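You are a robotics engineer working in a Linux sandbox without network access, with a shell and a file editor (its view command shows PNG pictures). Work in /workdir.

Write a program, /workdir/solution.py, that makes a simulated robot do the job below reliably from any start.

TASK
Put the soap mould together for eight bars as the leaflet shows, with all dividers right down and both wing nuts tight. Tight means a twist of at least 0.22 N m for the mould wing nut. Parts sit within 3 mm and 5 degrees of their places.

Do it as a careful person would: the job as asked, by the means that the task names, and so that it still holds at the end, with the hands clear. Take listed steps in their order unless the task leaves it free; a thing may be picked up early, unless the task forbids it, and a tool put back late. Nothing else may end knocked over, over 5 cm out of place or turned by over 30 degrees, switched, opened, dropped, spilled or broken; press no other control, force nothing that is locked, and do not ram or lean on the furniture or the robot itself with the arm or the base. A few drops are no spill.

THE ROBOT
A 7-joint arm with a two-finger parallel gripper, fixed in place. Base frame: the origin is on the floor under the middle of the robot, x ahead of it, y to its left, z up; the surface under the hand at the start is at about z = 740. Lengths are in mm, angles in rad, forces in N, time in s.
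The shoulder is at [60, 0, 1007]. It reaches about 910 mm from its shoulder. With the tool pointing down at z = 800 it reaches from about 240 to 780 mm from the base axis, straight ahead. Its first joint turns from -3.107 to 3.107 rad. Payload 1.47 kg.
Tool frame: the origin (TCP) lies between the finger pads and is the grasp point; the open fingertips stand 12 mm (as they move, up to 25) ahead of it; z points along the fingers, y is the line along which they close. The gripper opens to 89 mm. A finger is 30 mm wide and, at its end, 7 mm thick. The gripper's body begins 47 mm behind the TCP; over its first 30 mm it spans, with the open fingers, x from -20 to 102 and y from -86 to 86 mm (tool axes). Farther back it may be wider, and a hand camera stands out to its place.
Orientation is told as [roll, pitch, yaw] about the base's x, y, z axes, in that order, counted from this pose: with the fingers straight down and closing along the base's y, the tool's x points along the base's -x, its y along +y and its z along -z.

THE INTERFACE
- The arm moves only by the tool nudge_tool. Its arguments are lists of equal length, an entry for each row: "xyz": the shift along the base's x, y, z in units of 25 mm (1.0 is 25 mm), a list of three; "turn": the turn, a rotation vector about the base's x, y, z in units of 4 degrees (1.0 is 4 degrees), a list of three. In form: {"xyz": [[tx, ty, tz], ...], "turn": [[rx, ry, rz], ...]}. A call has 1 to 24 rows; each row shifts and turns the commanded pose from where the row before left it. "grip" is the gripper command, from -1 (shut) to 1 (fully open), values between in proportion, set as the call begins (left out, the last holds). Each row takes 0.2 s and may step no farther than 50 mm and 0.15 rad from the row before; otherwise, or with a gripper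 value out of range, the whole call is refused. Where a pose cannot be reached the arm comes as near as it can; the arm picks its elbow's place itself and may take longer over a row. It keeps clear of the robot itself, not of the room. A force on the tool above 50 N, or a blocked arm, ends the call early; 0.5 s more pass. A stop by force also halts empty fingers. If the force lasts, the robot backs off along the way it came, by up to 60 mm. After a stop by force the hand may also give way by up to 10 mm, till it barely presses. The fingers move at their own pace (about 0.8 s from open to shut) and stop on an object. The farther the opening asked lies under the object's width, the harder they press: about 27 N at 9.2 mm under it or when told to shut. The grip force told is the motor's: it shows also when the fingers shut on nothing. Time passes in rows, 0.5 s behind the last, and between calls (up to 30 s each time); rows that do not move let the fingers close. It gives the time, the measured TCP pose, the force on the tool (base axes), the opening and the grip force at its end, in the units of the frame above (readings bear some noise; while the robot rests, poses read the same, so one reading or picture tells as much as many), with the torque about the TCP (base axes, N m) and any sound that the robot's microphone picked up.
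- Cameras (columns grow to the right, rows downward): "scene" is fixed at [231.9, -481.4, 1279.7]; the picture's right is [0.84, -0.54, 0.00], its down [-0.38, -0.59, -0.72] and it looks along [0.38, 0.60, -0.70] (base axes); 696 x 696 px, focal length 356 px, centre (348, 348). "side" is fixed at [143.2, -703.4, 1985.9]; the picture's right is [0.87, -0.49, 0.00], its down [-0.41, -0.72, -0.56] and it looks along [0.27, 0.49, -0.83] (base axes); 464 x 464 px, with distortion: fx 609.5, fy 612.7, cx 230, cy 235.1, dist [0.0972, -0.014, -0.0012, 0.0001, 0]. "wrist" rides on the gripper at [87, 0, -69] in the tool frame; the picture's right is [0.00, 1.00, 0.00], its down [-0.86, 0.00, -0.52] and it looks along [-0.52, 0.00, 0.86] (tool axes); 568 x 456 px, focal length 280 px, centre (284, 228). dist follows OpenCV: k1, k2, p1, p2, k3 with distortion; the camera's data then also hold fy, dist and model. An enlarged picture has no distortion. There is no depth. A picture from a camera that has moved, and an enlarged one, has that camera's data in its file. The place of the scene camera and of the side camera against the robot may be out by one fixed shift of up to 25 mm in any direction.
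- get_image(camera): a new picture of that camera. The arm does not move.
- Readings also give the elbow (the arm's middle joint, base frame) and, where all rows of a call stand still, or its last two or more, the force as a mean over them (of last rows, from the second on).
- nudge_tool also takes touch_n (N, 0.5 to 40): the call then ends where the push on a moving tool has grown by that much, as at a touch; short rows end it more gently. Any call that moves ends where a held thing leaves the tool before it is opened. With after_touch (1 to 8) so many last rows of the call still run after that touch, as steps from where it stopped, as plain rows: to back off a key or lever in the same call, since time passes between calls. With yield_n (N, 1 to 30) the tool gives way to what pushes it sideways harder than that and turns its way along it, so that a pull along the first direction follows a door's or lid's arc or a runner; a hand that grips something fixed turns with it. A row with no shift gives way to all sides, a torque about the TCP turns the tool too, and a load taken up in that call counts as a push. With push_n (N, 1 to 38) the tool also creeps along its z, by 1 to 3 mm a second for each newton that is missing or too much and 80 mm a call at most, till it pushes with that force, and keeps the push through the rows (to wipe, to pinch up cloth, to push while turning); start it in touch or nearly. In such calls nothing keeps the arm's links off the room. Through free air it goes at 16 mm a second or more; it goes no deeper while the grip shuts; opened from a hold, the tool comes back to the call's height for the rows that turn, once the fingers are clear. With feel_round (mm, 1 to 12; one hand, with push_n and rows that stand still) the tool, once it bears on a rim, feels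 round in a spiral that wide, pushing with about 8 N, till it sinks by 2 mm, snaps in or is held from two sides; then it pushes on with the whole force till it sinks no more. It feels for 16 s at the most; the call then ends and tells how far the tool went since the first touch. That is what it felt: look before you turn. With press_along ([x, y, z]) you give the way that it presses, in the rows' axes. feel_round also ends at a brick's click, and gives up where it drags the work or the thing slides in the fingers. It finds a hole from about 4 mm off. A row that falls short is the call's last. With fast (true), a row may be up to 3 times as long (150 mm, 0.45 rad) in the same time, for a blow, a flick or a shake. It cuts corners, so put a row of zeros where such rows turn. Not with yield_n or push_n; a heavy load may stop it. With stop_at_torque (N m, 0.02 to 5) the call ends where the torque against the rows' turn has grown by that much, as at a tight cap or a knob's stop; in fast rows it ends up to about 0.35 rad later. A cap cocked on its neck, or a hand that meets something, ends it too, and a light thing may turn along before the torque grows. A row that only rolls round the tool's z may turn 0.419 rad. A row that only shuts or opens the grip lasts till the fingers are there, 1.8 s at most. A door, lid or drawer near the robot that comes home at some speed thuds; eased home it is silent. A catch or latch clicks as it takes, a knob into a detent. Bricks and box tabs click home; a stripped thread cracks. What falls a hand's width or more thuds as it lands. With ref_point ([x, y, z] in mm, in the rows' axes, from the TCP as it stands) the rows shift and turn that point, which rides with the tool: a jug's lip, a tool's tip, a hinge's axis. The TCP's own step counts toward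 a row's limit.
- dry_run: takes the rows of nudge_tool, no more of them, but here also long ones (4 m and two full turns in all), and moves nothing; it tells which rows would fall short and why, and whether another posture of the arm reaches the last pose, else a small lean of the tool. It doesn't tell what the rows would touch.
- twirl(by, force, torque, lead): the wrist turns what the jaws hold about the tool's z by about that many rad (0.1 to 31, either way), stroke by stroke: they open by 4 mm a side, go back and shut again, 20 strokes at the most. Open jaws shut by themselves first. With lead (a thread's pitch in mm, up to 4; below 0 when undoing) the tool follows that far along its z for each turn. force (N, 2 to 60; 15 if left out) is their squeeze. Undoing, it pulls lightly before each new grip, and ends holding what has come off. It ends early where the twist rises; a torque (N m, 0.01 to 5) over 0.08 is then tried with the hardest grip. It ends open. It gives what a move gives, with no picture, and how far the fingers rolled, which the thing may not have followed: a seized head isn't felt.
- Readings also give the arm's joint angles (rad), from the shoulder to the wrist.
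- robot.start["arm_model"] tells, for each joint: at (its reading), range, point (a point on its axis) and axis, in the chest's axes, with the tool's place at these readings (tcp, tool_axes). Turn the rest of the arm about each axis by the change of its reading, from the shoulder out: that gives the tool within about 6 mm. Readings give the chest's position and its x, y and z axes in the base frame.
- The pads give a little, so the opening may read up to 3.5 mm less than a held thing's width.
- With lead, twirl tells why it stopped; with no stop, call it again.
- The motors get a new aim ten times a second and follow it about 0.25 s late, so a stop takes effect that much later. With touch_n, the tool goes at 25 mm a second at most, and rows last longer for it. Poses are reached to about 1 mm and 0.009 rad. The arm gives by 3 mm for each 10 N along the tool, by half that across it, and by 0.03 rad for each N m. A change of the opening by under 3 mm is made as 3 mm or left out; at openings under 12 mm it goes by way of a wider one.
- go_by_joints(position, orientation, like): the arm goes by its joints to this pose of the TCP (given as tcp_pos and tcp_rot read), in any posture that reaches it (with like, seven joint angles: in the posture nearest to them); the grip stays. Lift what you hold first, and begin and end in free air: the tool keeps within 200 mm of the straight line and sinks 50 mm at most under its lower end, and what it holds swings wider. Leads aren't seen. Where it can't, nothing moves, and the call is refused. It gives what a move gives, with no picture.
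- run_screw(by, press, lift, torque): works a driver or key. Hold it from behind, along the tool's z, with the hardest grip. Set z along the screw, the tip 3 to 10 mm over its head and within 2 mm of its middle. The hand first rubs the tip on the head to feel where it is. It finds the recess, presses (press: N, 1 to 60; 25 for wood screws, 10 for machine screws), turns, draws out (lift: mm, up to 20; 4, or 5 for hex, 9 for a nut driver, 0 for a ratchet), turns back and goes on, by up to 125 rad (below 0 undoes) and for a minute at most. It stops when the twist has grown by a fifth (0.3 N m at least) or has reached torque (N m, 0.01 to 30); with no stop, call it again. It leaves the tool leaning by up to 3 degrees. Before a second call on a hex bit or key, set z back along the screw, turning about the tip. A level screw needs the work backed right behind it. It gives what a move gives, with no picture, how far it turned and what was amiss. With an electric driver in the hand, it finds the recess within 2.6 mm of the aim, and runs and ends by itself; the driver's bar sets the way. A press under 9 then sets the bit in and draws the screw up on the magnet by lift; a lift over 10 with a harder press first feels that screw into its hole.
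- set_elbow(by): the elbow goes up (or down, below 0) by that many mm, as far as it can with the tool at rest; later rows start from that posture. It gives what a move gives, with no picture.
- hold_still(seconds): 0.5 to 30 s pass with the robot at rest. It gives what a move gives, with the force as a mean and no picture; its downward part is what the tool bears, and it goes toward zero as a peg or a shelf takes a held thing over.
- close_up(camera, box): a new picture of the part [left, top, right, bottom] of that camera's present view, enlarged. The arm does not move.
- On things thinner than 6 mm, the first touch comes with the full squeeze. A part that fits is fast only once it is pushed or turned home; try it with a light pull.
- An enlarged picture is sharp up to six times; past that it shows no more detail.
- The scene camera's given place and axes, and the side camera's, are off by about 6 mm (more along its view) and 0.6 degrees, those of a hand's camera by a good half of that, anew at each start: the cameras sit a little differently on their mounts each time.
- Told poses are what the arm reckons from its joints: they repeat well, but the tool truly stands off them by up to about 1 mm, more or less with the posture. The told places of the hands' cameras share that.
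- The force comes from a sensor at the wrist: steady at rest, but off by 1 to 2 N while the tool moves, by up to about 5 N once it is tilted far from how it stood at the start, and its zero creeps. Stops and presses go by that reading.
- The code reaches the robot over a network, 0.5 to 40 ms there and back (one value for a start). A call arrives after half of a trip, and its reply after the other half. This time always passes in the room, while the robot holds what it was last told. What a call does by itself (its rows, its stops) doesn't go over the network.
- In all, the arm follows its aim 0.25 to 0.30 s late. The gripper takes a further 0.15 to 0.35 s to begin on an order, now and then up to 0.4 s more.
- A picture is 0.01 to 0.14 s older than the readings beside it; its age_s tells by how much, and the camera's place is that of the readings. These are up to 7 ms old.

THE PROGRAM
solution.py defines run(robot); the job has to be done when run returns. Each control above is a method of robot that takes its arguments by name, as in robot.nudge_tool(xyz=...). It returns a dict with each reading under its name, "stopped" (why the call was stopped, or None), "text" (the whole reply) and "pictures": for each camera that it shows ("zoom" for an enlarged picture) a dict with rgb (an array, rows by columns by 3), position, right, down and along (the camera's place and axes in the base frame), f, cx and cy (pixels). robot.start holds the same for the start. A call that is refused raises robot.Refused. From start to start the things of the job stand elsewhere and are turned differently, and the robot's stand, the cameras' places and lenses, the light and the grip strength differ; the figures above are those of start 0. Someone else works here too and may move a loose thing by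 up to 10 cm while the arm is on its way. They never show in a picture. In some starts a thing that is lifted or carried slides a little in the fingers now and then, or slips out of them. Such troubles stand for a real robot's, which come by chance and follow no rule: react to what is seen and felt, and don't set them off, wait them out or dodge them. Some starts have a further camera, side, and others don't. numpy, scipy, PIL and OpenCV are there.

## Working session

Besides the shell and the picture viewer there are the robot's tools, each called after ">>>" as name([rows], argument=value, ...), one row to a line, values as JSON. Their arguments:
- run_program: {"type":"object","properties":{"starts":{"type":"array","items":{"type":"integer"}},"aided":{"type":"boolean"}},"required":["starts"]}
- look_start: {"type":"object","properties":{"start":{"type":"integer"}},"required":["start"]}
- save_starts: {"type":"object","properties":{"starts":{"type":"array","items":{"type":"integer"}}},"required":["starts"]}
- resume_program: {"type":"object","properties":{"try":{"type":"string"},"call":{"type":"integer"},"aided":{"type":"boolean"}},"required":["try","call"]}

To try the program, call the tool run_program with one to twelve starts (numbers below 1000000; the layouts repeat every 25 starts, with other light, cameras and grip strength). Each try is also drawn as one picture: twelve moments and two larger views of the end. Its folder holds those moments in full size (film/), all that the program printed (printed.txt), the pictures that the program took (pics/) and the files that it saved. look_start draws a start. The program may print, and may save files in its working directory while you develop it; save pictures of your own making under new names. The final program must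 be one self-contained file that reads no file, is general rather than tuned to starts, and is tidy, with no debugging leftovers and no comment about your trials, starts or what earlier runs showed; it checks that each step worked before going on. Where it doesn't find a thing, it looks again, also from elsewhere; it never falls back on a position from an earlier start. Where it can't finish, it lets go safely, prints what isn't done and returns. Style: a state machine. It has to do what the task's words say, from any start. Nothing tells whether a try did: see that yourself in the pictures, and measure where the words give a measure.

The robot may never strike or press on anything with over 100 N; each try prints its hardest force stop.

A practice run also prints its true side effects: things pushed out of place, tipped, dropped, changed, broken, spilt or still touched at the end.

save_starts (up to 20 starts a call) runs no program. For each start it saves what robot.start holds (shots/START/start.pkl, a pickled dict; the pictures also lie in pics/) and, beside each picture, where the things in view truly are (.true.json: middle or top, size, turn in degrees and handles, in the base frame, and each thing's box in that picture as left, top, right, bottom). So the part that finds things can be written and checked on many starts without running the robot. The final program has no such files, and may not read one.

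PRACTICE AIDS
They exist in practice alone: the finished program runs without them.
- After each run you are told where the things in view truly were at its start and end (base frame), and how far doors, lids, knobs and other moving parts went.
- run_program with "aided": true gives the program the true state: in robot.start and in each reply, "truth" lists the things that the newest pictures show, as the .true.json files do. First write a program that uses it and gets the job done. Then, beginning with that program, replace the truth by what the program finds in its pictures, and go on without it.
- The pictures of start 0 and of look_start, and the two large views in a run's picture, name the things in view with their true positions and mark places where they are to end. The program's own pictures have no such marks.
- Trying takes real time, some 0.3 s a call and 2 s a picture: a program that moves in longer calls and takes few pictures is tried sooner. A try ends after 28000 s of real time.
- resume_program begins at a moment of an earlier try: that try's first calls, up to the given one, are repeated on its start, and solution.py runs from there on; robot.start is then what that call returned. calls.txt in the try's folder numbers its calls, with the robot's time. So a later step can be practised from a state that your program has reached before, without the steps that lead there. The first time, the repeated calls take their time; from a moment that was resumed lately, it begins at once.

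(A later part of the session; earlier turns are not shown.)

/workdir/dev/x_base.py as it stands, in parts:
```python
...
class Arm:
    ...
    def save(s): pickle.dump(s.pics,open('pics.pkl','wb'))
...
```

```bash
cd /workdir; sed -n 430,795p src/h_job.py
```

```text
            excess = arm.tool[2, 3] - way[0][2, 3]
            if len(rest) == 1 or excess < 9:
                break
            arm.line(shift(z=12) @ arm.aim, step=3)
        if len(rest) > 1:
            arm.follow([shift(z=excess + 1) @ tool for tool in way[:-2]], touch_n=2)
        part.pose, part.held = rest[-1], False
        self.rests_used.append(part.middle)
        self.let_go(self.plan.grasp.width + 14)
        return self.inspect

    def inspect(self):
        """Looks from two sides at a part that has been set down."""
        arm, part = self.arm, self.plan.part
        self.set_fingers(FULL_OPENING)
        top, turn = apply(part.pose, corners(part.shape.bounds))[:, 2].max(), rot(EZ * arm.bearing(part.middle))
        views = [self.view_from(self.overhead(part.middle + turn @ (-20, aside, 0), top + 190)) for aside in (-70, 70)]
        return self.choose if self.refit(views, part, (6, 4, 2.5, 1.5, 1)).convincing else self.lose(part)

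    # -- setbacks

    def lose(self, part, why="is not where it was"):
        """Forgets a loose part that is not where it was thought to be, and has it looked for round that place."""
        self.count_setback("a %s %s" % (part.shape.name, why))
        self.scene = self.arm.tool[:3, 3] if part.held else part.middle
        self.loose.remove(part)
        return self.search

    def make_room(self, part):
        self.rests_used.append(part.middle)
        self.plan, self.misses = plan_sliding(self.arm, part, self.things, self.rests_used), []
        return self.slide if self.plan else self.lose(part, "cannot be taken as it seems to lie")

    def slide(self):
        """Presses the fingertips on a part that lies too near to other things and slides it into the open."""
        arm, part = self.arm, self.plan.part
        self.count_setback("a %s has no room round it for the fingers" % part.shape.name)
        self.set_fingers(0)
        self.go(shift(z=20) @ self.plan.tool, 5)
        if arm.lower(32, 3, step=1.5):
            arm.line(shift(z=-3) @ arm.aim, step=1)
            start = arm.tool
            arm.line(*(shift(*step) @ arm.aim for step in self.plan.way), step=4.5, touch_n=12)
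            part.pose = shift(*(arm.tool - start)[:2, 3]) @ part.pose
        arm.line(shift(z=50) @ arm.aim, step=6)
        return self.choose if part.shape is NUT else self.inspect

    def take_stock(self, views):
        """Checks the known things against the views; follows a mould that has moved and forgets parts that are gone."""
        base = self.base
        matches = self.sight_mould(views)
        whole = self.mould_match(matches)
        if whole.seen > 150 and whole.share < 0.55 and not matches[base].convincing:
            frame = self.find_base(views)
            if frame is not None:
                base.pose = min((frame, frame @ HALF_TURN), key=lambda option: gap(option, base.pose)[1])
                matches = self.sight_mould(views)
        for seat in self.seats:
            if seat.part in self.unsecured and matches[seat.part].belied and matches[seat.part].seen > 100:
                seat.part = None
        for part in self.loose[:]:
            if not part.held and part.shape is not NUT:
                before = part.pose
                match = self.sight_loose(views, part, [before], (3, 1.5, 1))
                if match.belied:
                    self.loose.remove(part)
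                elif not match.convincing or gap(before, part.pose)[0] < 3:
                    part.pose = before

    def lacking(self):
        """The shapes of the parts that are neither in the mould nor known to lie anywhere."""
        shapes = [seat.shape for seat in self.seats if not seat.part]
        for part in self.loose:
            shapes.remove(part.shape)
        return shapes

    def gather(self, views, area):
        """Takes stock and looks for every part that is lacking; one that turns up in its seat counts as placed."""
        self.take_stock(views)
        for shape in self.lacking():
            part = self.find_stray(views, shape, area)
            if part:
                self.loose.append(part)
                for seat, turn in itertools.product(self.seats, symmetries(shape)):
                    distance, angle = gap(shift(z=-1) @ self.base.pose @ seat.pose, part.frame @ turn)
                    if seat.shape is shape is not NUT and not seat.part and distance < 3 and angle < 4 * DEG:
                        self.settle_in(part, seat, part.frame @ turn)

    def search(self):
        """Looks round the place of a setback and, if a part is still lacking, all over the table."""
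        self.set_fingers(FULL_OPENING)
        place, self.scene = self.scene, None
        if place is not None:
            self.gather(self.scan_round(place), (place[:2] - 230, place[:2] + 230))
        for mirrored in (False, True):
            if self.lacking():
                self.gather(self.scan_table(mirrored), WORK_AREA)
        if self.lacking():
            self.count_setback("not to be found: " + ", ".join(shape.name for shape in self.lacking()))
            self.scene, self.effort = self.base.pose[:3, 3], self.effort + PATIENCE // 4
        return self.choose

    def find_mould(self):
        """Looks at the mould from all sides; a part in the hand is set down if it is no longer the next to go in."""
        self.count_setback("the mould does not look as it did")
        load, place = self.load, self.base.pose[:3, 3]
        self.gather(self.scan_round(place, 1130), (place[:2] - 300, place[:2] + 300))
        if not load:
            return self.choose
        goal = self.seat if load.shape is NUT else self.plan.seat
        if not goal.part and next(seat for seat in self.seats if not seat.part).shape is load.shape:
            self.mould_checked = True
            return self.carry_nut if load.shape is NUT else self.carry
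        return self.put_nut_down if load.shape is NUT else self.find_rest

    def find_rest(self):
        """Finds a way to leave the board that is in the hand."""
        if self.droop:
            return self.lay_down
        seats = [seat for seat in self.seats if seat.shape is self.load.shape and not seat.part]
        self.plan = plan_shifting(self.arm, self.base, self.load, seats, self.things, held=self.plan.grasp)
        return self.put_down if self.plan else self.lay_down

    def lay_down(self):
        """Lowers the load onto the most open spot of the table, however it is held, and lets it go there."""
        arm, load = self.arm, self.load
        spot = free_spots(arm, self.things, 1)[0]
        tool = pose(spot, tool_axes(arm.bearing(spot)))
        self.go(shift(z=30 + self.droop) @ resting(tool @ load.pose, load.shape, TABLE_Z) @ inv(load.pose))
        arm.lower(60 + self.droop, 8 if self.droop else 3, step=2)
        self.scene = spot
        self.loose.remove(load)
        self.let_go(arm.opening + 20)
        return self.search

    def recover(self):
        """Frees the hand after a setback and picks the job up again."""
        arm, load = self.arm, self.load
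        held, arm.holding = arm.holding, False
        arm.rest()
        if load and held and arm.opening > 1.2:
            arm.holding = True
            if arm.line(arm.eased(arm.polar(shift(z=60) @ arm.aim)), step=4, touch_n=8):
                if load.shape is NUT:
                    return self.put_nut_down
                return self.reset_grip if self.plan.seat else self.find_rest
            if load.shape is NUT and min(norm(apply(arm.tool, load.pose[:3, 3]) - tip) for tip in self.studs()) < 15:
                self.leave_on_thread()
        self.scene = arm.tool[:3, 3]
        if self.load:
            self.loose.remove(load)
        self.let_go(WING_SPAN + 10 if self.axis is not None else arm.opening + 8)
        arm.ease_joints()
        if self.axis is not None:
            return self.rejoin_nut
        return self.search if self.base else self.survey

    def break_out(self):
        """Changes the arm's posture where the hand cannot be led out of the one that it is in."""
        arm = self.arm
        if not arm.unwind(arm.bearing(arm.tool[:3, 3])):
            arm.swing_over()
        return self.recover

    def give_up(self):
        """Sets down what the hand holds, takes the hand clear and tells what is not done."""
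        print("Not done:", ", ".join(seat.name for seat in self.seats if not seat.part))
        for _ in range(4):
            try:
                if self.load:
                    self.lay_down()
                self.let_go(WING_SPAN + 20)
                return
            except Exception as trouble:
                self.count_setback(trouble)
        print("The hand may not be clear.")

    def finish(self):
        """Takes the hand clear and has a last look."""
        self.go(self.overhead(self.base.pose[:3, 3], 1100))
        print("The mould is together." if self.mould_stands() else "The mould does not look as the leaflet shows it.")

    # -- the wing nuts

    def study_nut(self):
        """Looks closely at how the nut rests, from above and from where the hand will take it."""
        arm, nut = self.arm, self.nut
        expected, level = nut.middle, Relief(self.others(nut)).under(nut.middle)
        self.set_fingers(50)
        self.go(self.overhead(expected, level + 200))
        views = [self.close_view(nut, 90)]
        share = self.outline(views).search(nut, level)
        if share > 0.3 and norm((nut.middle - expected)[:2]) > 20:
            return self.study_nut
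        if share < 0.6:
            return self.lose(nut)
        grasp = len(self.misses) < 3 and plan_nut_grasp(arm, nut, self.things, self.misses)
        if grasp:
            self.go_to_take(shift(z=40) @ grasp.tool)
            views.append(self.close_view(nut))
            outline = self.outline(views)
            if outline.fit(nut, slack(3, 3, 3, 10, 10, 10), level) < 0.88 and outline.search(nut, level) < 0.7:
                return self.lose(nut)
            grasp = plan_nut_grasp(arm, nut, self.things, self.misses, grasp.tool)
        self.nut_grasp = grasp
        return self.take_nut if grasp else self.make_room(nut)

    def take_nut(self):
        """Takes the nut with the fingertips right down on what it lies on."""
        arm, nut, grasp = self.arm, self.nut, self.nut_grasp
        self.misses.append(grasp.tool)
        arm.grip(grasp.opening)
        self.go(shift(z=24) @ grasp.tool, 3)
        if arm.lower(21, 5, step=3):
            raise Trouble("the fingers met something beside the wing nut")
        arm.settle(shift(z=2) @ grasp.tool, 0.4)
        if arm.lower(4.5, 3, step=0.5):
            nut.pose = shift(z=arm.tool[2, 3] - grasp.tool[2, 3]) @ nut.pose
            arm.line(shift(z=1.2) @ arm.aim)
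        arm.grip(0)
        if abs(arm.opening - grasp.width + 0.5) > 2.5:
            raise Trouble("the fingers have not closed on the wing nut")
        nut.pose, nut.held, arm.holding = inv(arm.tool) @ nut.pose, True, True
        if not arm.line(shift(z=30) @ arm.aim, step=6, touch_n=15):
            raise Trouble("the wing nut is stuck")
        self.misses.clear()
        if grasp.for_screwing:
            nut.pose = shift(z=apply(nut.pose, NUT_PIECES[0])[:, 2].max()) @ spin(EX * math.pi)
            return self.carry_nut
        self.sight_nut(slack(2, 2, 2, 8, 8, 8))
        return self.put_nut_down

    def put_nut_down(self):
        arm, nut = self.arm, self.nut
        target = plan_nut_rest(arm, nut, self.things)
        if target is None:
            return self.lay_down
        self.go(shift(z=14) @ target)
        self.sight_nut(slack(2, 2, 2, 8, 8, 8))
        if not arm.lower(apply(arm.aim @ nut.pose, np.concatenate(NUT_PIECES))[:, 2].min() - TABLE_Z - 4, 4, step=3):
            arm.lower(7, 3, step=0.6)
        nut.pose, nut.held, arm.holding = arm.tool @ nut.pose, False, False
        arm.grip(arm.opening + 14)
        arm.line(shift(z=50) @ arm.aim, step=10)
        return self.choose

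    def sight_nut(self, freedom):
        """Fits the held nut to a picture; a poor fit leaves its pose as it was."""
        nut, before = self.nut, self.nut.pose
        if self.outline([self.close_view(nut)]).fit(nut, freedom) < 0.8:
            nut.pose = before

    def stud_hold(self, heading, height, offset=(0, 0)):
        """The tool's pose that holds the nut upright, this high over the tip of the stud."""
        top = apply(self.base.pose @ self.seat.pose, (*offset, self.seat.entry + height))
        axes = tool_axes(self.arm.bearing(top) + heading)
        return pose(top - axes @ self.nut.pose[:3, 3], axes)

    def carry_nut(self):
        """Sets the nut on the tip of its stud. A picture tells where it is between the pads, and touch how deep."""
        arm, nut, heading = self.arm, self.nut, STROKE_END
        self.go(self.stud_hold(heading, 8))
        if self.mould_in_doubt():
            return self.find_mould
        self.sight_nut(slack(2, 0.1, 0.02, 0.3, 5, 3))
        nut.pose = shift(OUTLINE_BIAS) @ nut.pose
        if nut.pose[2, 2] > -math.cos(7 * DEG) or nut.pose[2, 3] > fingertip_reach(2 * HUB_RADIUS) + 6:
            raise Trouble("the wing nut is badly held")
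        height = 8
        for offset in HOLE_TRIES:
            arm.line(self.stud_hold(heading, height, offset))
            arm.lower(height + 7, 3, step=0.8)
            excess = arm.tool[2, 3] - self.stud_hold(heading, 0)[2, 3]
            if excess < -2.6:
                return self.start_nut
            height = max(excess, 0) + 2
            arm.line(self.stud_hold(heading, height, offset))
            if excess > 1.5:
                nut.pose = shift(-excess, 0, excess) @ nut.pose
                return self.carry_nut
        raise Trouble("the wing nut does not find its stud")

    def twist(self, axis, angle, step=0.2, **options):
        """Turns the hand round the stud, clockwise from above for an angle above zero."""
        count = math.ceil(abs(angle) / step)
        return self.arm.follow([shift(*axis) @ spin(-EZ * angle * (k + 1) / count) @ shift(*-axis) @ self.arm.aim
                                for k in range(count)], **options)

    def start_nut(self):
        """Turns the nut under a light push until the thread holds it against a light pull."""
        arm, nut = self.arm, self.nut
        for _ in range(3):
            axis = apply(arm.tool, nut.pose[:3, 3])
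            self.twist(axis, arm.heading(arm.tool) + STROKE_END, push_n=4)
            arm.rest()
            arm.aim, level = arm.tool.copy(), arm.tool[2, 3]
            arm.line(shift(z=6) @ arm.aim, step=0.6, touch_n=6)
            if arm.tool[2, 3] < level + 1.2:
                self.leave_on_thread()
                return self.screw
            self.twist(axis, arm.heading(arm.tool) - STROKE_END)
            arm.lower(11, 3, step=0.8)
        raise Trouble("the wing nut does not take the thread")

    def leave_on_thread(self):
        arm, nut = self.arm, self.nut
        nut.pose, nut.held, arm.holding = arm.tool @ nut.pose, False, False
        self.axis = nut.pose[:3, 3].copy()

    def regrip(self):
        """Opens wide enough to pass the wings and takes the hub again, half a turn back or where no wing is."""
        arm = self.arm
        level = apply(self.base.pose @ self.seat.pose, (0, 0, 2.5 + fingertip_reach(2 * HUB_RADIUS)))[2]
        for turn in (-180, 36, 36, 36, 36):
            arm.grip(WING_SPAN + 10)
            arm.line(pose(np.r_[self.axis[:2], level], tool_axes(arm.bearing(self.axis) + arm.heading(arm.tool))))
            self.twist(self.axis, turn * DEG, 0.35)
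            arm.grip(0)
            if abs(arm.opening - 2 * HUB_RADIUS) < 4:
                return
            if arm.opening < HUB_RADIUS:
                self.axis = None
                self.loose.remove(self.nut)
                break
        raise Trouble("the fingers have not closed on the wing nut")

    def rejoin_nut(self):
        """Comes back over a nut that is on its thread."""
        self.go(pose(self.axis + (0, 0, 60), tool_axes(self.arm.bearing(self.axis) - STROKE_END)))
        self.sight_mould()
        self.axis = apply(self.base.pose, self.seat.pose[:3, 3])
        return self.screw

    def screw(self):
        """Runs the nut down by half turns until the twist grows."""
        arm = self.arm
        for _ in range(24):
            if arm.heading(arm.tool) < 20 * DEG - STROKE_END:
                self.regrip()
            before = arm.force
            if not self.twist(self.axis, arm.heading(arm.tool) + STROKE_END, stop_at_torque=0.12):
                return self.tighten
            self.axis[:2] += np.clip(0.06 * (arm.force - before)[:2], -0.4, 0.4)
        raise Trouble("the wing nut does not come down")

    def tighten(self):
        """Turns on in small steps until the twist that is read at rest is well over the one asked for."""
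        arm, twists = self.arm, [0.0] * 3
        for _ in range(45):
            if arm.heading(arm.tool) < -STROKE_END - 5 * DEG:
                self.regrip()
            self.twist(self.axis, 3 * DEG)
            twists.append(arm.torque[2])
            if np.mean(twists[-4:]) > TIGHT:
                break
        else:
            self.count_setback("the wing nut is not down yet")
            return self.screw
        self.settle_in(self.nut, self.seat, flat_pose(*apply(self.base.pose, self.seat.pose[:3, 3]), yaw_of(arm.tool)))
        self.axis = None
        self.let_go(WING_SPAN + 10)
        return self.choose


def run(robot):
    Job(robot).run()
```

```bash
cd /workdir; sed -n 925,973p runs/060_start44/log.txt | cut -c1-170; sed -n 1101,1130p runs/060_start44/log.txt | cut -c1-170; ls runs/060_start44 runs/060_start44/pics | tail -30
```

```text
 #732 n5  p 356.7 -453.9 819.5 F -0.3 0.1 -0.9 M 0.11 -0.09 -0.11 o47.7  e 0.1 -0.0 0.0
== choose #732
== study_nut #732
 #733 n1 grip=0.13 p 356.8 -454.0 819.6 F -0.2 0.1 -0.6 M 0.08 -0.06 -0.09 o50.8  e 0.2 -0.1 0.1
 #734 n17  p 354.8 -429.0 849.1 F -1.0 0.4 -0.9 M -0.10 -0.10 0.01 o50.8  e -1.2 -0.1 -0.4
 #735 s by=100 p 355.2 -428.9 849.5 F -0.4 -0.1 -0.9 M -0.04 -0.04 0.02 o50.8 
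 #736 n1  p 356.6 -429.0 849.5 F -0.6 -0.3 -1.0 M 0.00 -0.08 0.02 o50.8  e 0.6 -0.1 -0.0
  nut search [116] 0.88 [359.81 -448.08 740.64 | 1.38 -4.54 139.90] 
 #738 n5  p 361.0 -448.0 838.1 F -0.5 -0.2 -0.9 M 0.01 -0.07 0.01 o50.8  e 0.8 0.2 0.1
 #739 n2  p 360.6 -448.5 804.6 F -0.7 0.3 -0.6 M -0.06 -0.10 0.02 o50.8  e 0.4 -0.3 -0.4
  nut fit [116, 117] 0.91 [359.98 -448.52 740.35 | 1.82 -1.83 140.47] 
== take_nut #740
 #741 n1 grip=-0.42 p 360.6 -448.4 804.9 F -0.4 0.2 -0.4 M -0.04 -0.04 0.01 o25.7  e 0.4 -0.2 -0.1
 #742 n2  p 361.1 -448.9 789.2 F -0.2 0.2 -0.8 M -0.04 -0.02 0.00 o25.7  e 0.9 -0.4 0.2
 #743 n1  p 361.0 -448.4 788.7 F -0.2 0.2 -1.1 M -0.03 -0.01 -0.01 o25.7  e 0.8 0.1 -0.3
 #744 n7 touch=5 p 361.0 -449.1 767.6 F -0.4 -0.2 -0.5 M 0.03 -0.05 0.01 o25.7  e 0.8 -0.6 -0.4
 #745 n1  p 360.8 -448.9 766.8 F -0.2 0.0 -0.6 M 0.00 -0.02 0.01 o25.7  e 0.6 -0.4 -0.2
 #746 n1  p 360.8 -448.9 766.9 F -0.3 0.1 -0.7 M -0.02 -0.04 0.01 o25.7  e 0.9 -0.7 -0.2
 #747 n1  p 360.1 -447.7 767.0 F -0.9 0.3 -0.5 M -0.05 -0.13 0.00 o25.7  e 0.6 0.2 -0.2
 #748 n9 touch=3 p 360.1 -447.6 765.7 F -0.5 0.6 -0.6 M -0.07 -0.06 0.01 o25.7 TOUCH6: e 0.6 0.3 0.0
 #749 n1  p 360.1 -447.8 766.7 F -0.5 0.3 -0.6 M -0.06 -0.05 0.01 o25.7  e 0.6 0.1 -0.2
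 #750 n1 grip=-1.0 p 360.1 -447.7 766.7 F -0.4 0.2 -0.7 M -0.02 -0.04 0.00 o15.5  e 0.6 0.2 -0.2
 #751 n5 touch=15 p 360.0 -447.6 797.0 F -0.2 -0.1 -0.5 M 0.01 -0.02 -0.01 o15.5  e 0.5 0.3 0.1
== carry_nut #751
 #752 n24  p 611.9 -237.3 878.9 F -0.4 0.4 -0.9 M -0.07 -0.04 0.00 o15.5 
 #753 n11  p 737.4 -121.8 878.7 F -0.4 -0.1 -0.9 M 0.01 -0.04 0.01 o15.5  e 0.8 0.2 -0.0
 #754 n1  p 737.1 -121.8 866.7 F -0.6 -0.3 -0.6 M 0.05 -0.07 0.01 o15.5  e 0.5 0.2 -0.0
  fit v[118] B 23/23 e0 d[-1.37 -0.18 -0.17  0.02 -0.07  0.35]
  fit v[118] B 23/23 e0 d[ 0.01 -0.04 -0.18  0.01  0.02  0.  ]; LS 70/74 e5 d[-0.06 -0.17  0.02 -0.02 -0.   -0.04]; LS 49/51 e9 d[ 0.35  0.14 -0.01 -0.   -0.   -0.07]; SE
  nut fit [119] 0.91 [1.23 -0.02 25.99 | -179.99 3.56 0.28] held
 #757 n1  p 736.8 -122.6 866.5 F -0.6 -0.1 -1.0 M 0.01 -0.08 0.00 o15.5  e 0.8 -0.3 0.0
 #758 n19 touch=3 p 736.8 -122.5 859.3 F -0.9 -0.1 -0.7 M 0.06 -0.05 0.01 o15.5 TOUCH13: e 0.8 -0.2 0.0
 #759 n1  p 736.9 -122.7 861.4 F -0.1 -0.2 -0.9 M 0.03 0.00 0.00 o15.5  e 0.9 -0.4 0.1
 #760 n1  p 738.0 -122.7 861.3 F -0.3 0.1 -1.0 M -0.02 -0.03 0.00 o15.5  e 1.1 0.3 -0.0
 #761 n13 touch=3 p 737.8 -122.6 859.5 F -0.2 -0.5 -0.3 M 0.07 0.01 0.01 o15.5 TOUCH6: e 0.9 0.4 0.0
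 #762 n1  p 738.0 -122.6 861.8 F -0.6 0.2 -1.1 M -0.04 -0.07 0.00 o15.5  e 1.1 0.4 0.3
 #763 n1  p 738.1 -121.4 861.6 F -0.6 -0.1 -1.2 M 0.00 -0.08 0.01 o15.5  e 1.1 0.5 0.1
 #764 n13 touch=3 p 736.7 -121.6 858.9 F -1.0 -0.5 -0.7 M 0.06 -0.04 0.00 o15.5 TOUCH7: e -0.3 0.3 0.0
 #765 n1  p 738.1 -121.5 860.9 F -0.1 -0.4 -1.0 M 0.05 0.00 0.01 o15.5  e 1.1 0.4 -0.0
 #766 n1  p 736.7 -121.5 861.1 F -0.5 -0.1 -1.0 M 0.02 -0.05 0.00 o15.5  e 0.6 -0.3 0.2
 #767 n12 touch=3 p 736.7 -121.7 858.6 F -0.8 -0.7 -0.5 M 0.05 -0.01 0.01 o15.5 TOUCH6: e 0.6 -0.5 0.0
 #768 n1  p 737.0 -121.4 860.9 F -0.7 0.0 -0.7 M -0.01 -0.08 0.01 o15.5  e 0.9 -0.2 0.3
 #769 n1  p 735.7 -121.4 860.7 F -0.3 0.0 -1.1 M 0.00 -0.03 0.00 o15.5  e 0.6 0.3 0.1
 #770 n12 touch=3 p 735.9 -121.7 855.4 F 0.7 -0.7 -0.7 M 0.00 0.00 0.01 o15.5 TOUCH8: e 0.8 -0.0 0.0
== start_nut #770
 #771 n20 push_=4 p 736.0 -121.1 854.7 F -5.5 -0.9 4.3 M -0.05 0.06 0.03 o15.5  e -1.0 -1.8 -0.7
 #772 h secon=0.5 p 736.0 -121.1 854.7 F -5.5 -0.9 4.2 M -0.05 0.04 0.03 o15.5 
 #773 n10 touch=6 p 736.1 -121.0 854.7 F -1.5 -2.3 -3.7 M -0.07 -0.08 0.01 o15.5  e 0.1 0.1 -6.0
== screw #773
== choose #896
== finish #896
 #897 n11  p 595.0 -44.1 997.1 F 0.2 0.1 -0.8 M -0.01 -0.03 -0.04 o44.0  e -0.3 -0.0 0.3
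 #898 n1  p 595.0 -43.9 996.6 F 0.1 -0.1 -0.8 M 0.03 -0.02 -0.02 o44.0  e -0.3 0.2 -0.2
  fit v[120] B 141/150 e0 d[ 1.03 -1.8   0.12  0.07  0.05 -0.58]
  fit v[120] B 141/151 e0 d[-0.07  0.1  -0.25  0.01  0.01 -0.  ]; LS 132/152 e11 d[ 0.06 -0.16  0.   -0.01  0.    0.07]; LS 140/162 e10 d[-0.14  0.19 -0.   -0.   -0.   -0
!! The mould is together.
a long side [0.53 0.02 0.15 | -0.33 -0.02 -0.09]
a long side [-0.54 -0.23 0.20 | 0.17 -0.00 -0.10]
a short end [-0.45 -0.56 -0.26 | -0.08 0.02 -0.05]
a short end [1.18 0.11 -0.25 | -0.08 0.00 0.02]
the long divider [0.16 0.18 0.36 | -0.02 0.01 0.11]
a cross divider [-0.49 0.15 -0.05 | -0.00 -0.01 -0.06]
a cross divider [0.04 -0.23 -0.02 | -0.01 -0.01 -0.04]
a cross divider [-0.04 -0.26 -0.07 | -0.02 -0.01 -0.01]
a clamp bar [0.97 -0.76 -0.02 | -0.01 -0.01 0.04]
a clamp bar [0.41 -0.28 -0.01 | -0.03 -0.01 -0.03]
a wing nut [0.00 0.00 -0.00 | 0.07 0.03 84.03]
a wing nut [-0.00 0.00 -0.00 | 0.09 0.10 66.60]
cpu 67.508203982 MB 326
631_zoom.json
631_zoom.png
634_zoom.json
634_zoom.png
643_zoom.json
643_zoom.png
646_zoom.json
646_zoom.png
661_wrist.json
661_wrist.png
662_zoom.json
662_zoom.png
764_zoom.json
764_zoom.png
768_zoom.json
768_zoom.png
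781_zoom.json
781_zoom.png
784_zoom.json
784_zoom.png
793_zoom.json
793_zoom.png
796_zoom.json
796_zoom.png
811_wrist.json
811_wrist.png
812_zoom.json
812_zoom.png
959_wrist.json
959_wrist.png
```

```bash
cd /workdir; ls runs/060_start44 runs/060_start44/film; python3 -c "
from PIL import Image
a=Image.open('runs/060_start44/pics/959_wrist.png').convert('RGB'); b=Image.open('runs/060_start44/pics/811_wrist.png').convert('RGB')
c=Image.new('RGB',(a.width*2,a.height)); c.paste(b,(0,0)); c.paste(a,(a.width,0)); c=c.resize((int(c.width*1.6),int(c.height*1.6))); c.save('/tmp/v.png')"; sed -n 1,146p src/b_shapes.py
```

```text
runs/060_start44:
calls.txt
ck_105_choose.pkl
ck_130_choose.pkl
ck_139_carry.pkl
ck_166_choose.pkl
ck_176_carry.pkl
ck_203_choose.pkl
ck_211_carry.pkl
ck_252_choose.pkl
ck_260_carry.pkl
ck_297_choose.pkl
ck_306_carry.pkl
ck_356_choose.pkl
ck_35_choose.pkl
ck_364_carry.pkl
ck_407_choose.pkl
ck_416_carry.pkl
ck_455_choose.pkl
ck_464_carry.pkl
ck_503_choose.pkl
ck_513_carry.pkl
ck_531_choose.pkl
ck_539_carry.pkl
ck_560_choose.pkl
ck_560_study_nut.pkl
ck_587_choose.pkl
ck_587_study_nut.pkl
ck_58_choose.pkl
ck_605_carry_nut.pkl
ck_627_screw.pkl
ck_704_choose.pkl
ck_704_study_nut.pkl
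ck_732_choose.pkl
ck_732_study_nut.pkl
ck_751_carry_nut.pkl
ck_773_screw.pkl
ck_81_choose.pkl
ck_832_screw.pkl
ck_896_choose.pkl
film
film.png
log.txt
pics
printed.txt
solution.py
views.pkl

runs/060_start44/film:
00_0s.png
01_38s.png
02_105s.png
03_148s.png
04_213s.png
05_339s.png
06_474s.png
07_731s.png
08_858s.png
09_1008s.png
10_1241s.png
11_1379s.png
# ---------------------------------------------------------------- shapes of the parts

class Shape:
    """A board with box-shaped cut-outs: its solid boxes and points along its outer edges."""

    def __init__(self, name, colour, size, cuts=(), extras=(), top=0.0):
        self.name, self.colour, self.size = name, colour, np.array(size, float)
        length, width, height = size
        self.bounds = box(-length / 2, length / 2, -width / 2, width / 2, top - height, top)
        self.solids = [self.bounds]
        for cut in cuts:
            self.solids = [rest for solid in self.solids for rest in self._without(solid, cut)]
        self._sample_edges()
        self.middle = self.bounds.mean(axis=0)
        self.solids = np.array(self.solids + list(extras))
        self.hull = np.array([self.bounds] + list(extras))

    @staticmethod
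    def _without(solid, cut):
        if np.any(cut[0] >= solid[1]) or np.any(cut[1] <= solid[0]):
            return [solid]
        pieces, core = [], solid.copy()
        for axis, end in itertools.product((2, 1, 0), (0, 1)):
            if core[0, axis] < cut[end, axis] < core[1, axis]:
                piece = core.copy()
                piece[1 - end, axis] = core[end, axis] = cut[end, axis]
                pieces.append(piece)
        return pieces

    def _filled(self, point):
        return any(np.all(point > solid[0]) and np.all(point < solid[1]) for solid in self.solids)

    def _sample_edges(self):
        """Edge points with their direction, the normals of both faces and the length they stand for."""
        marks = [np.unique([solid[:, axis] for solid in self.solids]) for axis in range(3)]
        samples = []
        for along, first, second in ((0, 1, 2), (1, 2, 0), (2, 0, 1)):
            way, one, two = np.eye(3)[[along, first, second]]
            for p, q in itertools.product(marks[first], marks[second]):
                for start, stop in zip(marks[along], marks[along][1:]):
                    middle = way * (start + stop) / 2 + one * p + two * q
                    filled = [(a, b) for a in (-1, 1) for b in (-1, 1)
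                              if self._filled(middle + 0.01 * (a * one + b * two))]
                    if len(filled) != 1 or stop - start < 3:
                        continue
                    span = stop - start - 2.4
                    count = max(3, int(span / 3))
                    for offset in (np.arange(count) + 0.5) / count - 0.5:
                        samples.append((middle + way * span * offset, way,
                                        -filled[0][0] * one, -filled[0][1] * two))
        self.points, self.ways, self.face_a, self.face_b = map(np.array, zip(*samples))

    def add_hole(self, radius):
        """Adds the rim of a round hole in the middle of the top face."""
        angles = np.linspace(0, 2 * math.pi, 20, endpoint=False)
        out = np.c_[np.cos(angles), np.sin(angles), 0 * angles]
        self.points = np.r_[self.points, radius * out]
        self.ways = np.r_[self.ways, np.cross(EZ, out)]
        self.face_a = np.r_[self.face_a, np.tile(EZ, (len(out), 1))]
        self.face_b = np.r_[self.face_b, -out]
        return self


TABLE_Z = 740.0
BASE_HEIGHT = 21.0
GROOVE_Y, GROOVE_DEPTH = 67.0, 6.0
WALL_HEIGHT = 50.0
END_X = 107.8
CROSS_X = (-52.0, 0.0, 52.0)
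STUD_X, STUD_HEIGHT = 122.0, 72.0
BAR_THICKNESS = 12.0

BASE = Shape("base", "dull wood", (292, 184, BASE_HEIGHT),
             [box(-134.6, 134.6, y - 7.6, y + 7.6, -GROOVE_DEPTH, 1) for y in (-GROOVE_Y, GROOVE_Y)],
             [box(x - 3, x + 3, -3, 3, 0, STUD_HEIGHT) for x in (-STUD_X, STUD_X)])
SIDE = Shape("long side", "wood", (268, 14, 56),
             [box(x - 6.6, x + 6.6, 2, 8, -57, 1) for x in (-END_X, END_X)]
             + [box(x - 2.6, x + 2.6, 2, 8, -57, 1) for x in CROSS_X])
END = Shape("short end", "wood", (129, 12, 50), [box(-2.6, 2.6, 2, 7, -51, 1)])
LONG_DIVIDER = Shape("long divider", "white", (210, 4, 50),
                     [box(x - 2.6, x + 2.6, -3, 3, -25.5, 1) for x in CROSS_X])
CROSS_DIVIDER = Shape("cross divider", "white", (129, 4, 50), [box(-2.6, 2.6, -3, 3, -51, -24.5)])
BAR = Shape("clamp bar", "teal", (172, 24, 20),
            [box(-75, 75, -13, 13, -21, -BAR_THICKNESS)]).add_hole(3.9)
HUB_RADIUS, HUB_HEIGHT, WING_SPAN, TIP_HEIGHT = 7.8, 9.5, 34.0, 13.2
NUT = Shape("wing nut", "brass", (WING_SPAN, 2 * HUB_RADIUS, 18.6), top=18.6)
WING_OUTLINE = ((6, 2.4), (12.1, 4.1), (17, 11), (17, 15.4), (14, 18.6), (10.2, 17.6), (5.8, 9.6))
NUT_PIECES = [np.array([(HUB_RADIUS * math.cos(a), HUB_RADIUS * math.sin(a), z)
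                        for a in np.arange(0, 360, 15) * DEG for z in (0, HUB_HEIGHT)])] + [
    np.array([(side * x, y, z) for x, z in WING_OUTLINE for y in (-1.4, 1.4)]) for side in (-1, 1)]
LEAFLET = Shape("leaflet", "printed white", (430, 10, 10), extras=[box(-215, 215, 0, 305, -30, 0)])
LEAFLET_SLOPE = 62 * DEG
RACK_FLOOR, PEG_HEIGHT = 6.0, 16.0
LONG_RACK = Shape("rack", "red", (180, 140, RACK_FLOOR), extras=[
    box(x - 9, x + 9, -72, 72, 0, PEG_HEIGHT) for x in (-77.5, 77.5)])
SHORT_RACK = Shape("rack", "red", (100, 212, RACK_FLOOR), extras=[
    box(x - 9, x + 9, -109, 109, 0, PEG_HEIGHT) for x in (-38.5, 38.5)])
WIDE_SLOTS = {LONG_RACK: (77.0, 50.0, 15.0), SHORT_RACK: (38.0, 88.0, 12.8)}  # x, y and width
DIVIDERS = (LONG_DIVIDER, CROSS_DIVIDER)


def turned_over(shape, axis, angle=math.pi):
    """A turn of the shape about an axis through its middle."""
    return shift(*shape.middle) @ spin(axis * angle) @ shift(*-shape.middle)


def symmetries(shape):
    """The turns that leave a board looking the same."""
    return np.eye(4), turned_over(shape, EY if shape in (SIDE, END) else EZ)


@dataclass(eq=False)
class Body:
    """A thing and its pose: in the room, on the body that carries it, or in the tool frame while it is held."""
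    shape: Shape
    pose: np.ndarray
    held: bool = False
    carrier: "Body" = None

    @property
    def frame(self):
        return self.carrier.frame @ self.pose if self.carrier else self.pose

    @property
    def middle(self):
        return apply(self.frame, self.shape.middle)


def fingertip_reach(opening):
    """How far the fingertips stand ahead of the TCP; the fingers swing on links."""
    return math.sqrt(55 ** 2 - (opening / 2 - 9.5) ** 2) - 30.0


def finger_boxes(opening):
    """Fingers and their links in the tool frame."""
    tip, half = fingertip_reach(opening), opening / 2
    pieces = ((15.5, 7, 0, 39), (9, 13, 9, 39), (15, 19, 39, 52), (13, 35, 50, 62), (13, 51, 59, 95))
    return np.array([box(-x, x, side * half, side * (half + y), tip - z0, tip - z1)
                     for side in (-1, 1) for x, y, z0, z1 in pieces])


HAND_BOXES = np.array([box(-25, 25, -52, 52, -90, -47), box(-37, 37, -52, 52, -150, -90),
                       box(-56, -30, -16, 16, -117, -80), box(37, 80, -6, 6, -125, -90),
                       box(74, 108, -15, 15, -97, -64), box(-42, 42, -52, 52, -300, -150)])
```

View /tmp/v.png

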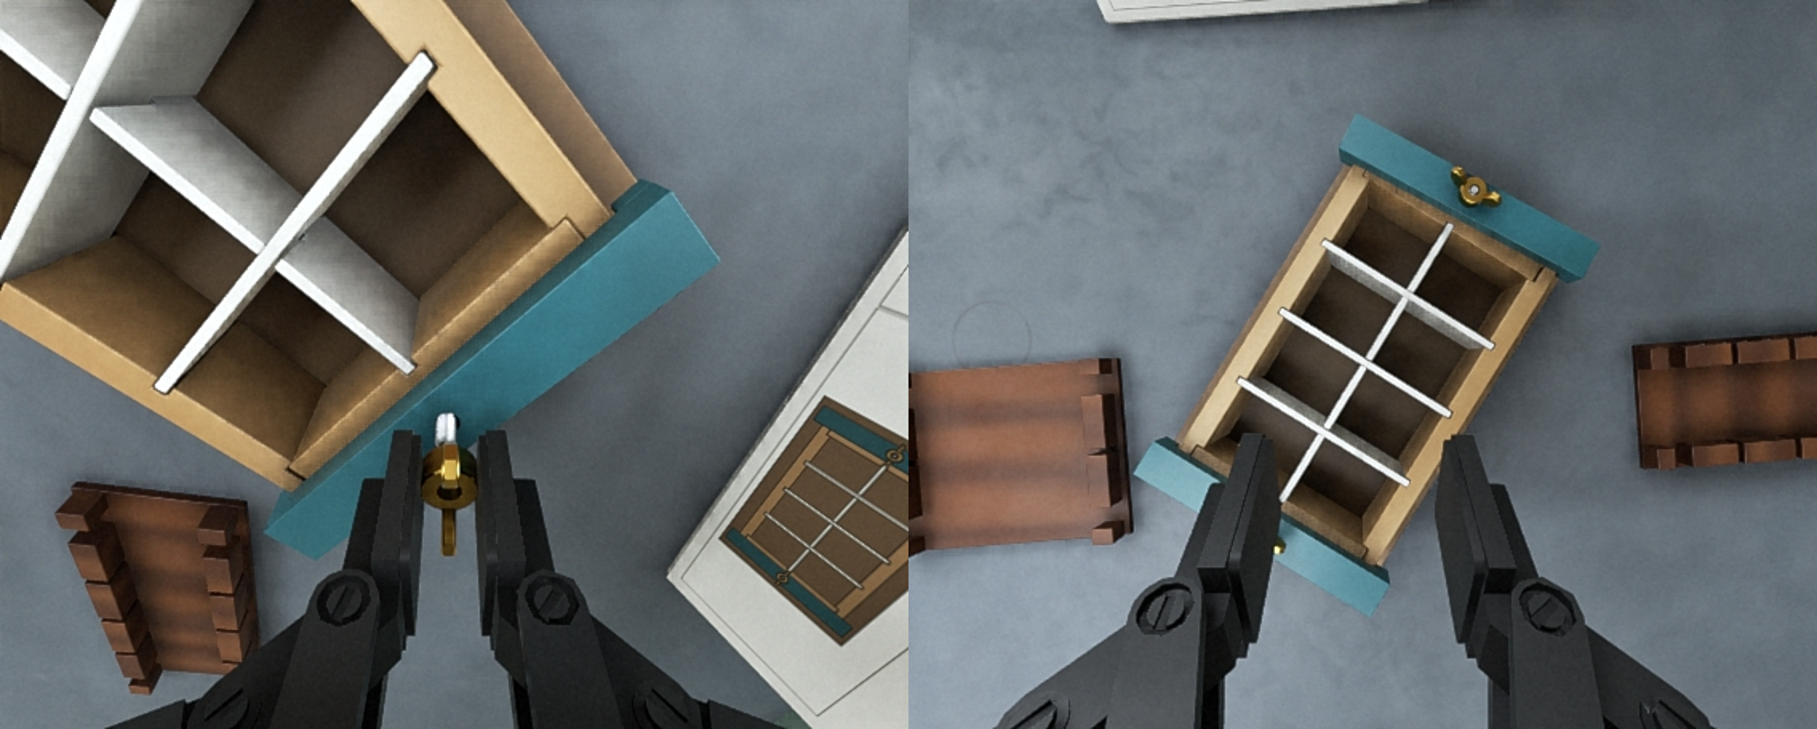

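```bash
cd /workdir; for f in runs/05[45]_*/log.txt runs/060_*/log.txt; do echo -n "$(basename $(dirname $f)): "; grep -A3 "^== screw" $f | grep " n9 \| n1[0-9] " | sed 's/.* e //' | tr '\n' '|'; echo; done; sed -n 1,275p src/e_arm.py
```

```text
054_start202: -0.2 2.5 -3.0|0.2 1.3 -0.3|
054_start205: 0.9 -0.8 0.2|0.1 -2.0 0.3|
054_start209: 0.3 -0.3 0.5|0.3 -0.7 -0.3|
054_start213: 1.5 -0.4 0.5|1.0 -0.2 -0.1|
055_start201: -0.0 -0.5 0.2|-0.7 -0.2 0.4|
055_start206: -0.4 -0.0 0.5|0.6 0.1 0.4|
055_start210: -0.1 -0.0 0.5|-0.0 -0.6 -0.0|
055_start215: 0.1 -1.1 0.4|-0.4 -0.7 0.4|
060_start19: -0.3 1.5 -0.4|-0.2 1.6 0.4|
060_start24: -0.2 0.2 -0.0|0.4 1.0 -0.0|
060_start36: -0.0 0.9 0.3|-0.4 1.3 -3.1|0.3 0.7 -0.5|
060_start44: -1.1 1.3 -0.5|1.7 1.7 -3.3|
060_start48: 0.4 0.1 -0.5|-0.4 -1.2 0.3|
060_start49: -1.0 -0.3 0.0|-0.2 -0.5 0.3|
# ---------------------------------------------------------------- the arm

DOWN = np.diag([-1.0, 1.0, -1.0])
FULL_OPENING = 88.8
CAMERA_TILT = 31.1 * DEG
LEAST_BEND, MOST_TWIST, EASY_STRETCH = 0.15, 2.95, 220.0


def tool_axes(yaw, pitch=0.0, roll=0.0):
    """Fingers down with the camera's side towards `yaw`; a positive pitch swings the fingertips that way."""
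    return rot(EZ * (yaw + math.pi)) @ DOWN @ rot(EY * pitch) @ rot(EX * roll)


class Trouble(Exception):
    """A step did not go as planned."""


class Arm:
    """Moves the tool along rows and keeps the newest readings."""

    def __init__(self, robot):
        self.robot = robot
        self.holding, self.out_of_reach = False, []
        self.read(robot.start)
        self.aim = self.tool.copy()
        model = robot.start["arm_model"]
        chest = np.array(robot.start["chest position"], float)
        self.zero, self.limits = np.array(model["at"]), np.array(model["range"])
        self.pivots, self.hinges = np.array(model["point"]) + chest, unit(model["axis"])
        self.zero_tool = pose(np.array(model["tcp"]) + chest,
                              Rotation.from_matrix(np.array(model["tool_axes"]).T).as_matrix())
        self.shoulder, elbow, wrist = self.pivots[[1, 3, 5]]
        self.upper_arm, self.forearm = norm(elbow - self.shoulder), norm(wrist - elbow)
        self.forearm_kink = math.acos(abs(unit(wrist - elbow) @ self.hinges[4]))
        in_tool = apply(inv(self.zero_tool), wrist)
        self.wrist_back, self.wrist_aside = -in_tool[2], norm(in_tool[:2])

    def read(self, reply):
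        self.tool = pose(reply["tcp_pos"], Rotation.from_euler("xyz", reply["tcp_rot"]).as_matrix() @ DOWN)
        self.opening, self.joints = reply["opening"], np.array(reply["joint angles"])
        self.force, self.torque = np.array(reply["force"]), np.array(reply["wrist_torque"])
        self.text, self.stopped = reply["text"], reply["stopped"]

    # -- what the arm can do; these take one pose or a stack of poses

    def to_wrist(self, tool):
        return tool[..., :3, 3] - self.wrist_back * tool[..., :3, 2] - self.shoulder

    def stretch(self, tool):
        """The distance that upper arm and forearm have to span."""
        fingers, to_wrist = tool[..., :3, 2], self.to_wrist(tool)
        return np.hypot(dot(to_wrist, fingers), norm(np.cross(to_wrist, fingers)) - self.wrist_aside)

    def spare_reach(self, tool):
        """By how much the arm is short of being stretched, or of being folded up, at this pose."""
        stretch, to_wrist = self.stretch(tool), self.to_wrist(tool)
        to_camera = tool[..., :2, :] @ np.r_[HAND_BOXES[4].mean(axis=0), 1] - self.shoulder[:2]
        return np.min([self.upper_arm + self.forearm - stretch, stretch - 140, norm(to_wrist[..., :2]) - 160,
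                       norm(to_camera) - 150], axis=0)

    def bearing(self, point):
        return np.arctan2(point[..., 1] - self.shoulder[1], point[..., 0] - self.shoulder[0])

    def heading(self, tool):
        """The hand's turn against the arm: 0 with the camera on the outer side; the wrist cannot pass pi."""
        yaw = np.arctan2(tool[..., 1, 0] + tool[..., 0, 1], tool[..., 0, 0] - tool[..., 1, 1])
        return wrap(yaw - self.bearing(tool[..., :3, 3]))

    def wrist(self, tool):
        """With the elbow up: how far the wrist is from straightening or bending back, and its last joint's turn."""
        (across, closing, fingers), to_wrist = np.moveaxis(tool[..., :3, :3], -1, 0), self.to_wrist(tool)
        out = unit(to_wrist * (1, 1, 0))
        to_wrist = to_wrist - self.wrist_aside * unit(out - dot(out, fingers)[..., None] * fingers)
        out, distance = unit(to_wrist * (1, 1, 0)), norm(to_wrist)
        cosine = (self.forearm ** 2 + distance ** 2 - self.upper_arm ** 2) / (2 * self.forearm * distance)
        slope = np.arcsin(to_wrist[..., 2] / distance) - np.arccos(np.clip(cosine, -1, 1)) - self.forearm_kink
        forearm, under = (np.cos(angle)[..., None] * out + np.sin(angle)[..., None] * EZ
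                          for angle in (slope, slope - math.pi / 2))
        heading, twist = self.heading(tool), np.arctan2(dot(forearm, closing), dot(forearm, across))
        return dot(fingers, under) + 0.8 * np.abs(dot(fingers, np.cross(EZ, out))), heading + wrap(twist - heading)

    def forward(self, joints):
        frame, pivots, hinges = np.eye(4), [], []
        for pivot, hinge, angle in zip(self.pivots, self.hinges, joints - self.zero):
            pivots.append(apply(frame, pivot))
            hinges.append(frame[:3, :3] @ hinge)
            frame = frame @ shift(*pivot) @ spin(hinge * angle) @ shift(*-pivot)
        return frame @ self.zero_tool, np.array(pivots), np.array(hinges)

    def easy_posture(self, tool):
        """Joint angles for the pose, with the elbow up over the line from shoulder to hand."""
        joints = np.array([self.bearing(tool[:3, 3]), 0.1, 0, 1.9, 0, 1.2, -self.heading(tool)])
        freedom = np.array([1, 1, 0.15, 1, 1, 1, 1])
        for _ in range(60):
            reached, pivots, hinges = self.forward(joints)
            error = np.r_[tool[:3, 3] - reached[:3, 3], 300 * rot_vector(tool[:3, :3] @ reached[:3, :3].T)]
            if norm(error) < 0.5:
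                break
            slope = np.r_[np.cross(hinges, reached[:3, 3] - pivots).T, 300 * hinges.T] * freedom
            step = freedom * (slope.T @ np.linalg.solve(slope @ slope.T + 50 * np.eye(6), error))
            joints = np.clip(joints + step * min(1, 0.4 / np.abs(step).max()), *self.limits.T)
        return joints

    # -- moving

    @staticmethod
    def rows(start, poses):
        """The steps from pose to pose. The robot rounds each shift to 0.1 mm, so the poses are put on that grid."""
        frames = np.array([start] + poses)
        turns = rot_vector(frames[1:, :3, :3] @ np.swapaxes(frames[:-1, :3, :3], 1, 2))
        return {"xyz": (np.diff(frames[:, :3, 3].round(1), axis=0) / 25).tolist(), "turn": (turns / (4 * DEG)).tolist()}

    def follow(self, poses, **options):
        """Sends one row for each pose. Gives False where the way was ended early."""
        for first in range(0, len(poses), 24):
            way = [self.aim] + poses[first:first + 24]
            rows = self.rows(way[0], way[1:])
            self.read(self.robot.nudge_tool(**rows, **options))
            self.aim = way[-1].copy()
            distance, angle = gap(self.aim, self.tool)
            if "out of reach" in self.text and (distance > 2.5 or angle > 0.03):
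                self.aim = self.tool.copy()
                self.out_of_reach.append(poses[-1])
                raise Trouble("the arm falls short of a pose")
            if self.stopped and "on the row's line" in self.stopped:
                row = int(re.search(r"row (\d+)", self.stopped)[1]) - 1
                along = unit(rows["xyz"][row])
                self.aim = shift(*along * (along @ (self.tool - way[row])[:3, 3])) @ way[row]
            elif self.stopped:
                self.aim = self.tool.copy()
            if self.holding and (self.opening < 1.2 or "left the tool" in (self.stopped or "")):
                self.holding = False
                raise Trouble("the part has left the fingers")
            if self.stopped:
                return False
        return True

    def between(self, start, target, step=40.0, turn=0.12):
        distance, angle = gap(start, target)
        count = max(1, math.ceil(max(distance / step, angle / turn)))
        return [blend(start, target, (k + 1) / count) for k in range(count)]

    def line(self, *targets, step=40.0, turn=0.12, **options):
        poses = []
        for start, target in zip((self.aim,) + targets, targets):
            poses += self.between(start, target, step, turn)
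        return self.follow(poses, **options)

    def polar(self, tool):
        """Bearing, distance and height of a pose, the hand's heading and its lean."""
        bearing, heading = self.bearing(tool[:3, 3]), self.heading(tool)
        lean = rot_vector(tool_axes(bearing + heading).T @ tool[:3, :3])
        return np.r_[bearing, norm(tool[:2, 3] - self.shoulder[:2]), tool[2, 3], heading, lean]

    def from_polar(self, values):
        bearing, distance, height, heading = values[:4]
        position = self.shoulder[:2] + distance * np.array([math.cos(bearing), math.sin(bearing)])
        return pose(np.r_[position, height], tool_axes(bearing + heading) @ rot(values[4:]))

    def eased(self, values, spare=8):
        """The pose of these polar values, drawn in and leaning less as far as the arm's reach and its wrist ask."""
        values = values.copy()
        for _ in range(150):
            tool = self.from_polar(values)
            bend, twist = self.wrist(tool)
            if self.spare_reach(tool) < spare:
                values = max((values + step * np.eye(7)[1] for step in (-2, 2)),
                             key=lambda option: self.spare_reach(self.from_polar(option)))
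            elif (bend < LEAST_BEND or abs(twist) > MOST_TWIST) and norm(values[4:]) > 0.02:
                values[4:] *= 0.95
            else:
                break
        return tool

    def route(self, target, height, distances):
        """A way up to the height, round the shoulder within these distances, and out again to over the target."""
        first, last = self.polar(self.aim), self.polar(target)
        first[2], last[2] = max(first[2], height), max(last[2], height)
        stations = [first, last]
        if abs(first[0] - last[0]) > 0.15 or abs(first[3] - last[3]) > 0.3:
            stations[1:1] = first.copy(), last.copy()
            for station in stations[1:3]:
                station[1] = np.clip(station[1], *distances)
        way = [first]
        for start, stop in zip(stations, stations[1:]):
            count = math.ceil(np.max(np.abs(stop - start) / (0.07, 40, 40, 0.12, 0.1, 0.1, 0.1)))
            way += [start + (stop - start) * (k + 1) / count for k in range(count)]
        return [self.eased(values) for values in way]

    def travel(self, way, target, watch=None):
        """Goes along the way and down to the target; with `watch`, in short stretches, calling it after each."""
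        stretch = 8 if watch else len(way)
        for first in range(0, len(way), stretch):
            if not self.line(*way[first:first + stretch], step=48, turn=0.145):
                raise Trouble("the way was blocked: " + self.stopped)
            if watch:
                watch()
        if abs(self.joints[2]) > 0.3 and target[2, 2] < -0.8:
            self.raise_elbow()
        if not self.line(target, step=20):
            raise Trouble("the way down was blocked: " + self.stopped)
        distance, angle = gap(target, self.tool)
        if distance > 0.9 or angle > 0.012:
            self.aim = pose(blend(target, self.tool, 0.6)[:3, 3], (self.tool if angle > 0.012 else target)[:3, :3])
            self.line(target)

    def settle(self, target, tolerance=0.4):
        """Goes to the pose and takes out what the readings show to be left over, sideways."""
        aim = target
        for _ in range(3):
            self.line(aim)
            error = target[:3, 3] - self.tool[:3, 3]
            if norm(error[:2]) < tolerance:
                break
            aim = shift(*np.clip(0.6 * error, -0.5, 0.5)) @ aim

    def lower(self, depth, force, step=1.0):
        """Goes straight down until it touches with this force; tells whether it did."""
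        return not self.line(shift(z=-depth) @ self.aim, step=step, touch_n=force)

    def press(self):
        """Bears down on what it has just touched; gives the height at which that holds it."""
        self.line(shift(z=-2) @ self.aim, step=1)
        return self.tool[2, 3]

    def unwind(self, bearing):
        """Rises and goes by the joints into the easy posture at this bearing; tells whether there was a way."""
        height = 1130 if self.holding else 1080
        self.strive(self.eased(self.polar(shift(z=max(0.0, height - 20 - self.aim[2, 3])) @ self.aim), 20))
        target = self.from_polar(np.array([bearing, 420, height, 0, 0, 0, 0]))
        orientation = Rotation.from_matrix(target[:3, :3] @ DOWN).as_euler("xyz")
        try:
            self.read(self.robot.go_by_joints(position=target[:3, 3].tolist(), orientation=orientation.tolist(),
                                              like=self.easy_posture(target).tolist()))
        except self.robot.Refused:
            return False
        self.aim = self.tool.copy() if self.stopped else target
        return True

    def ease_joints(self):
        """Unwinds an arm whose elbow has swung far aside or whose wrist has turned over; tells whether it did."""
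        wound = np.any(np.abs(self.joints[[2, 4, 6]]) > (1.25, 2.2, 3)) or self.joints[5] < 0
        return wound and self.unwind(self.bearing(self.tool[:3, 3]))

    def swing_over(self):
        """Takes the elbow across the shoulder, which eases a first joint that is at its end."""
        bearing, distance, height, heading = self.polar(self.aim)[:4]
        distance = 300 if distance > 420 else 600
        self.strive(self.from_polar(np.array([bearing, distance, max(height, 1100), heading, 0, 0, 0])))
        self.raise_elbow()

    def raise_elbow(self):
        self.read(self.robot.set_elbow(by=100))
        self.aim = self.tool.copy()

    def strive(self, target):
        """Goes as far towards the pose as the arm can."""
        self.read(self.robot.nudge_tool(**self.rows(self.aim, self.between(self.aim, target)[:24])))
        self.aim = self.tool.copy()

    def grip(self, opening):
        self.follow([self.aim], grip=float(np.clip(2 * opening / FULL_OPENING - 1, -1, 1)))

    def rest(self, seconds=0.5):
        self.read(self.robot.hold_still(seconds=seconds))

    def look(self, window=None):
        """A picture of the wrist camera, or an enlarged one of a window of it."""
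        if window is None:
            picture = self.robot.get_image(camera="wrist")["pictures"]["wrist"]
        else:
            picture = self.robot.close_up(camera="wrist", box=[int(edge) for edge in window])["pictures"]["zoom"]
        return View(picture, self.tool.copy(), self.opening)
```

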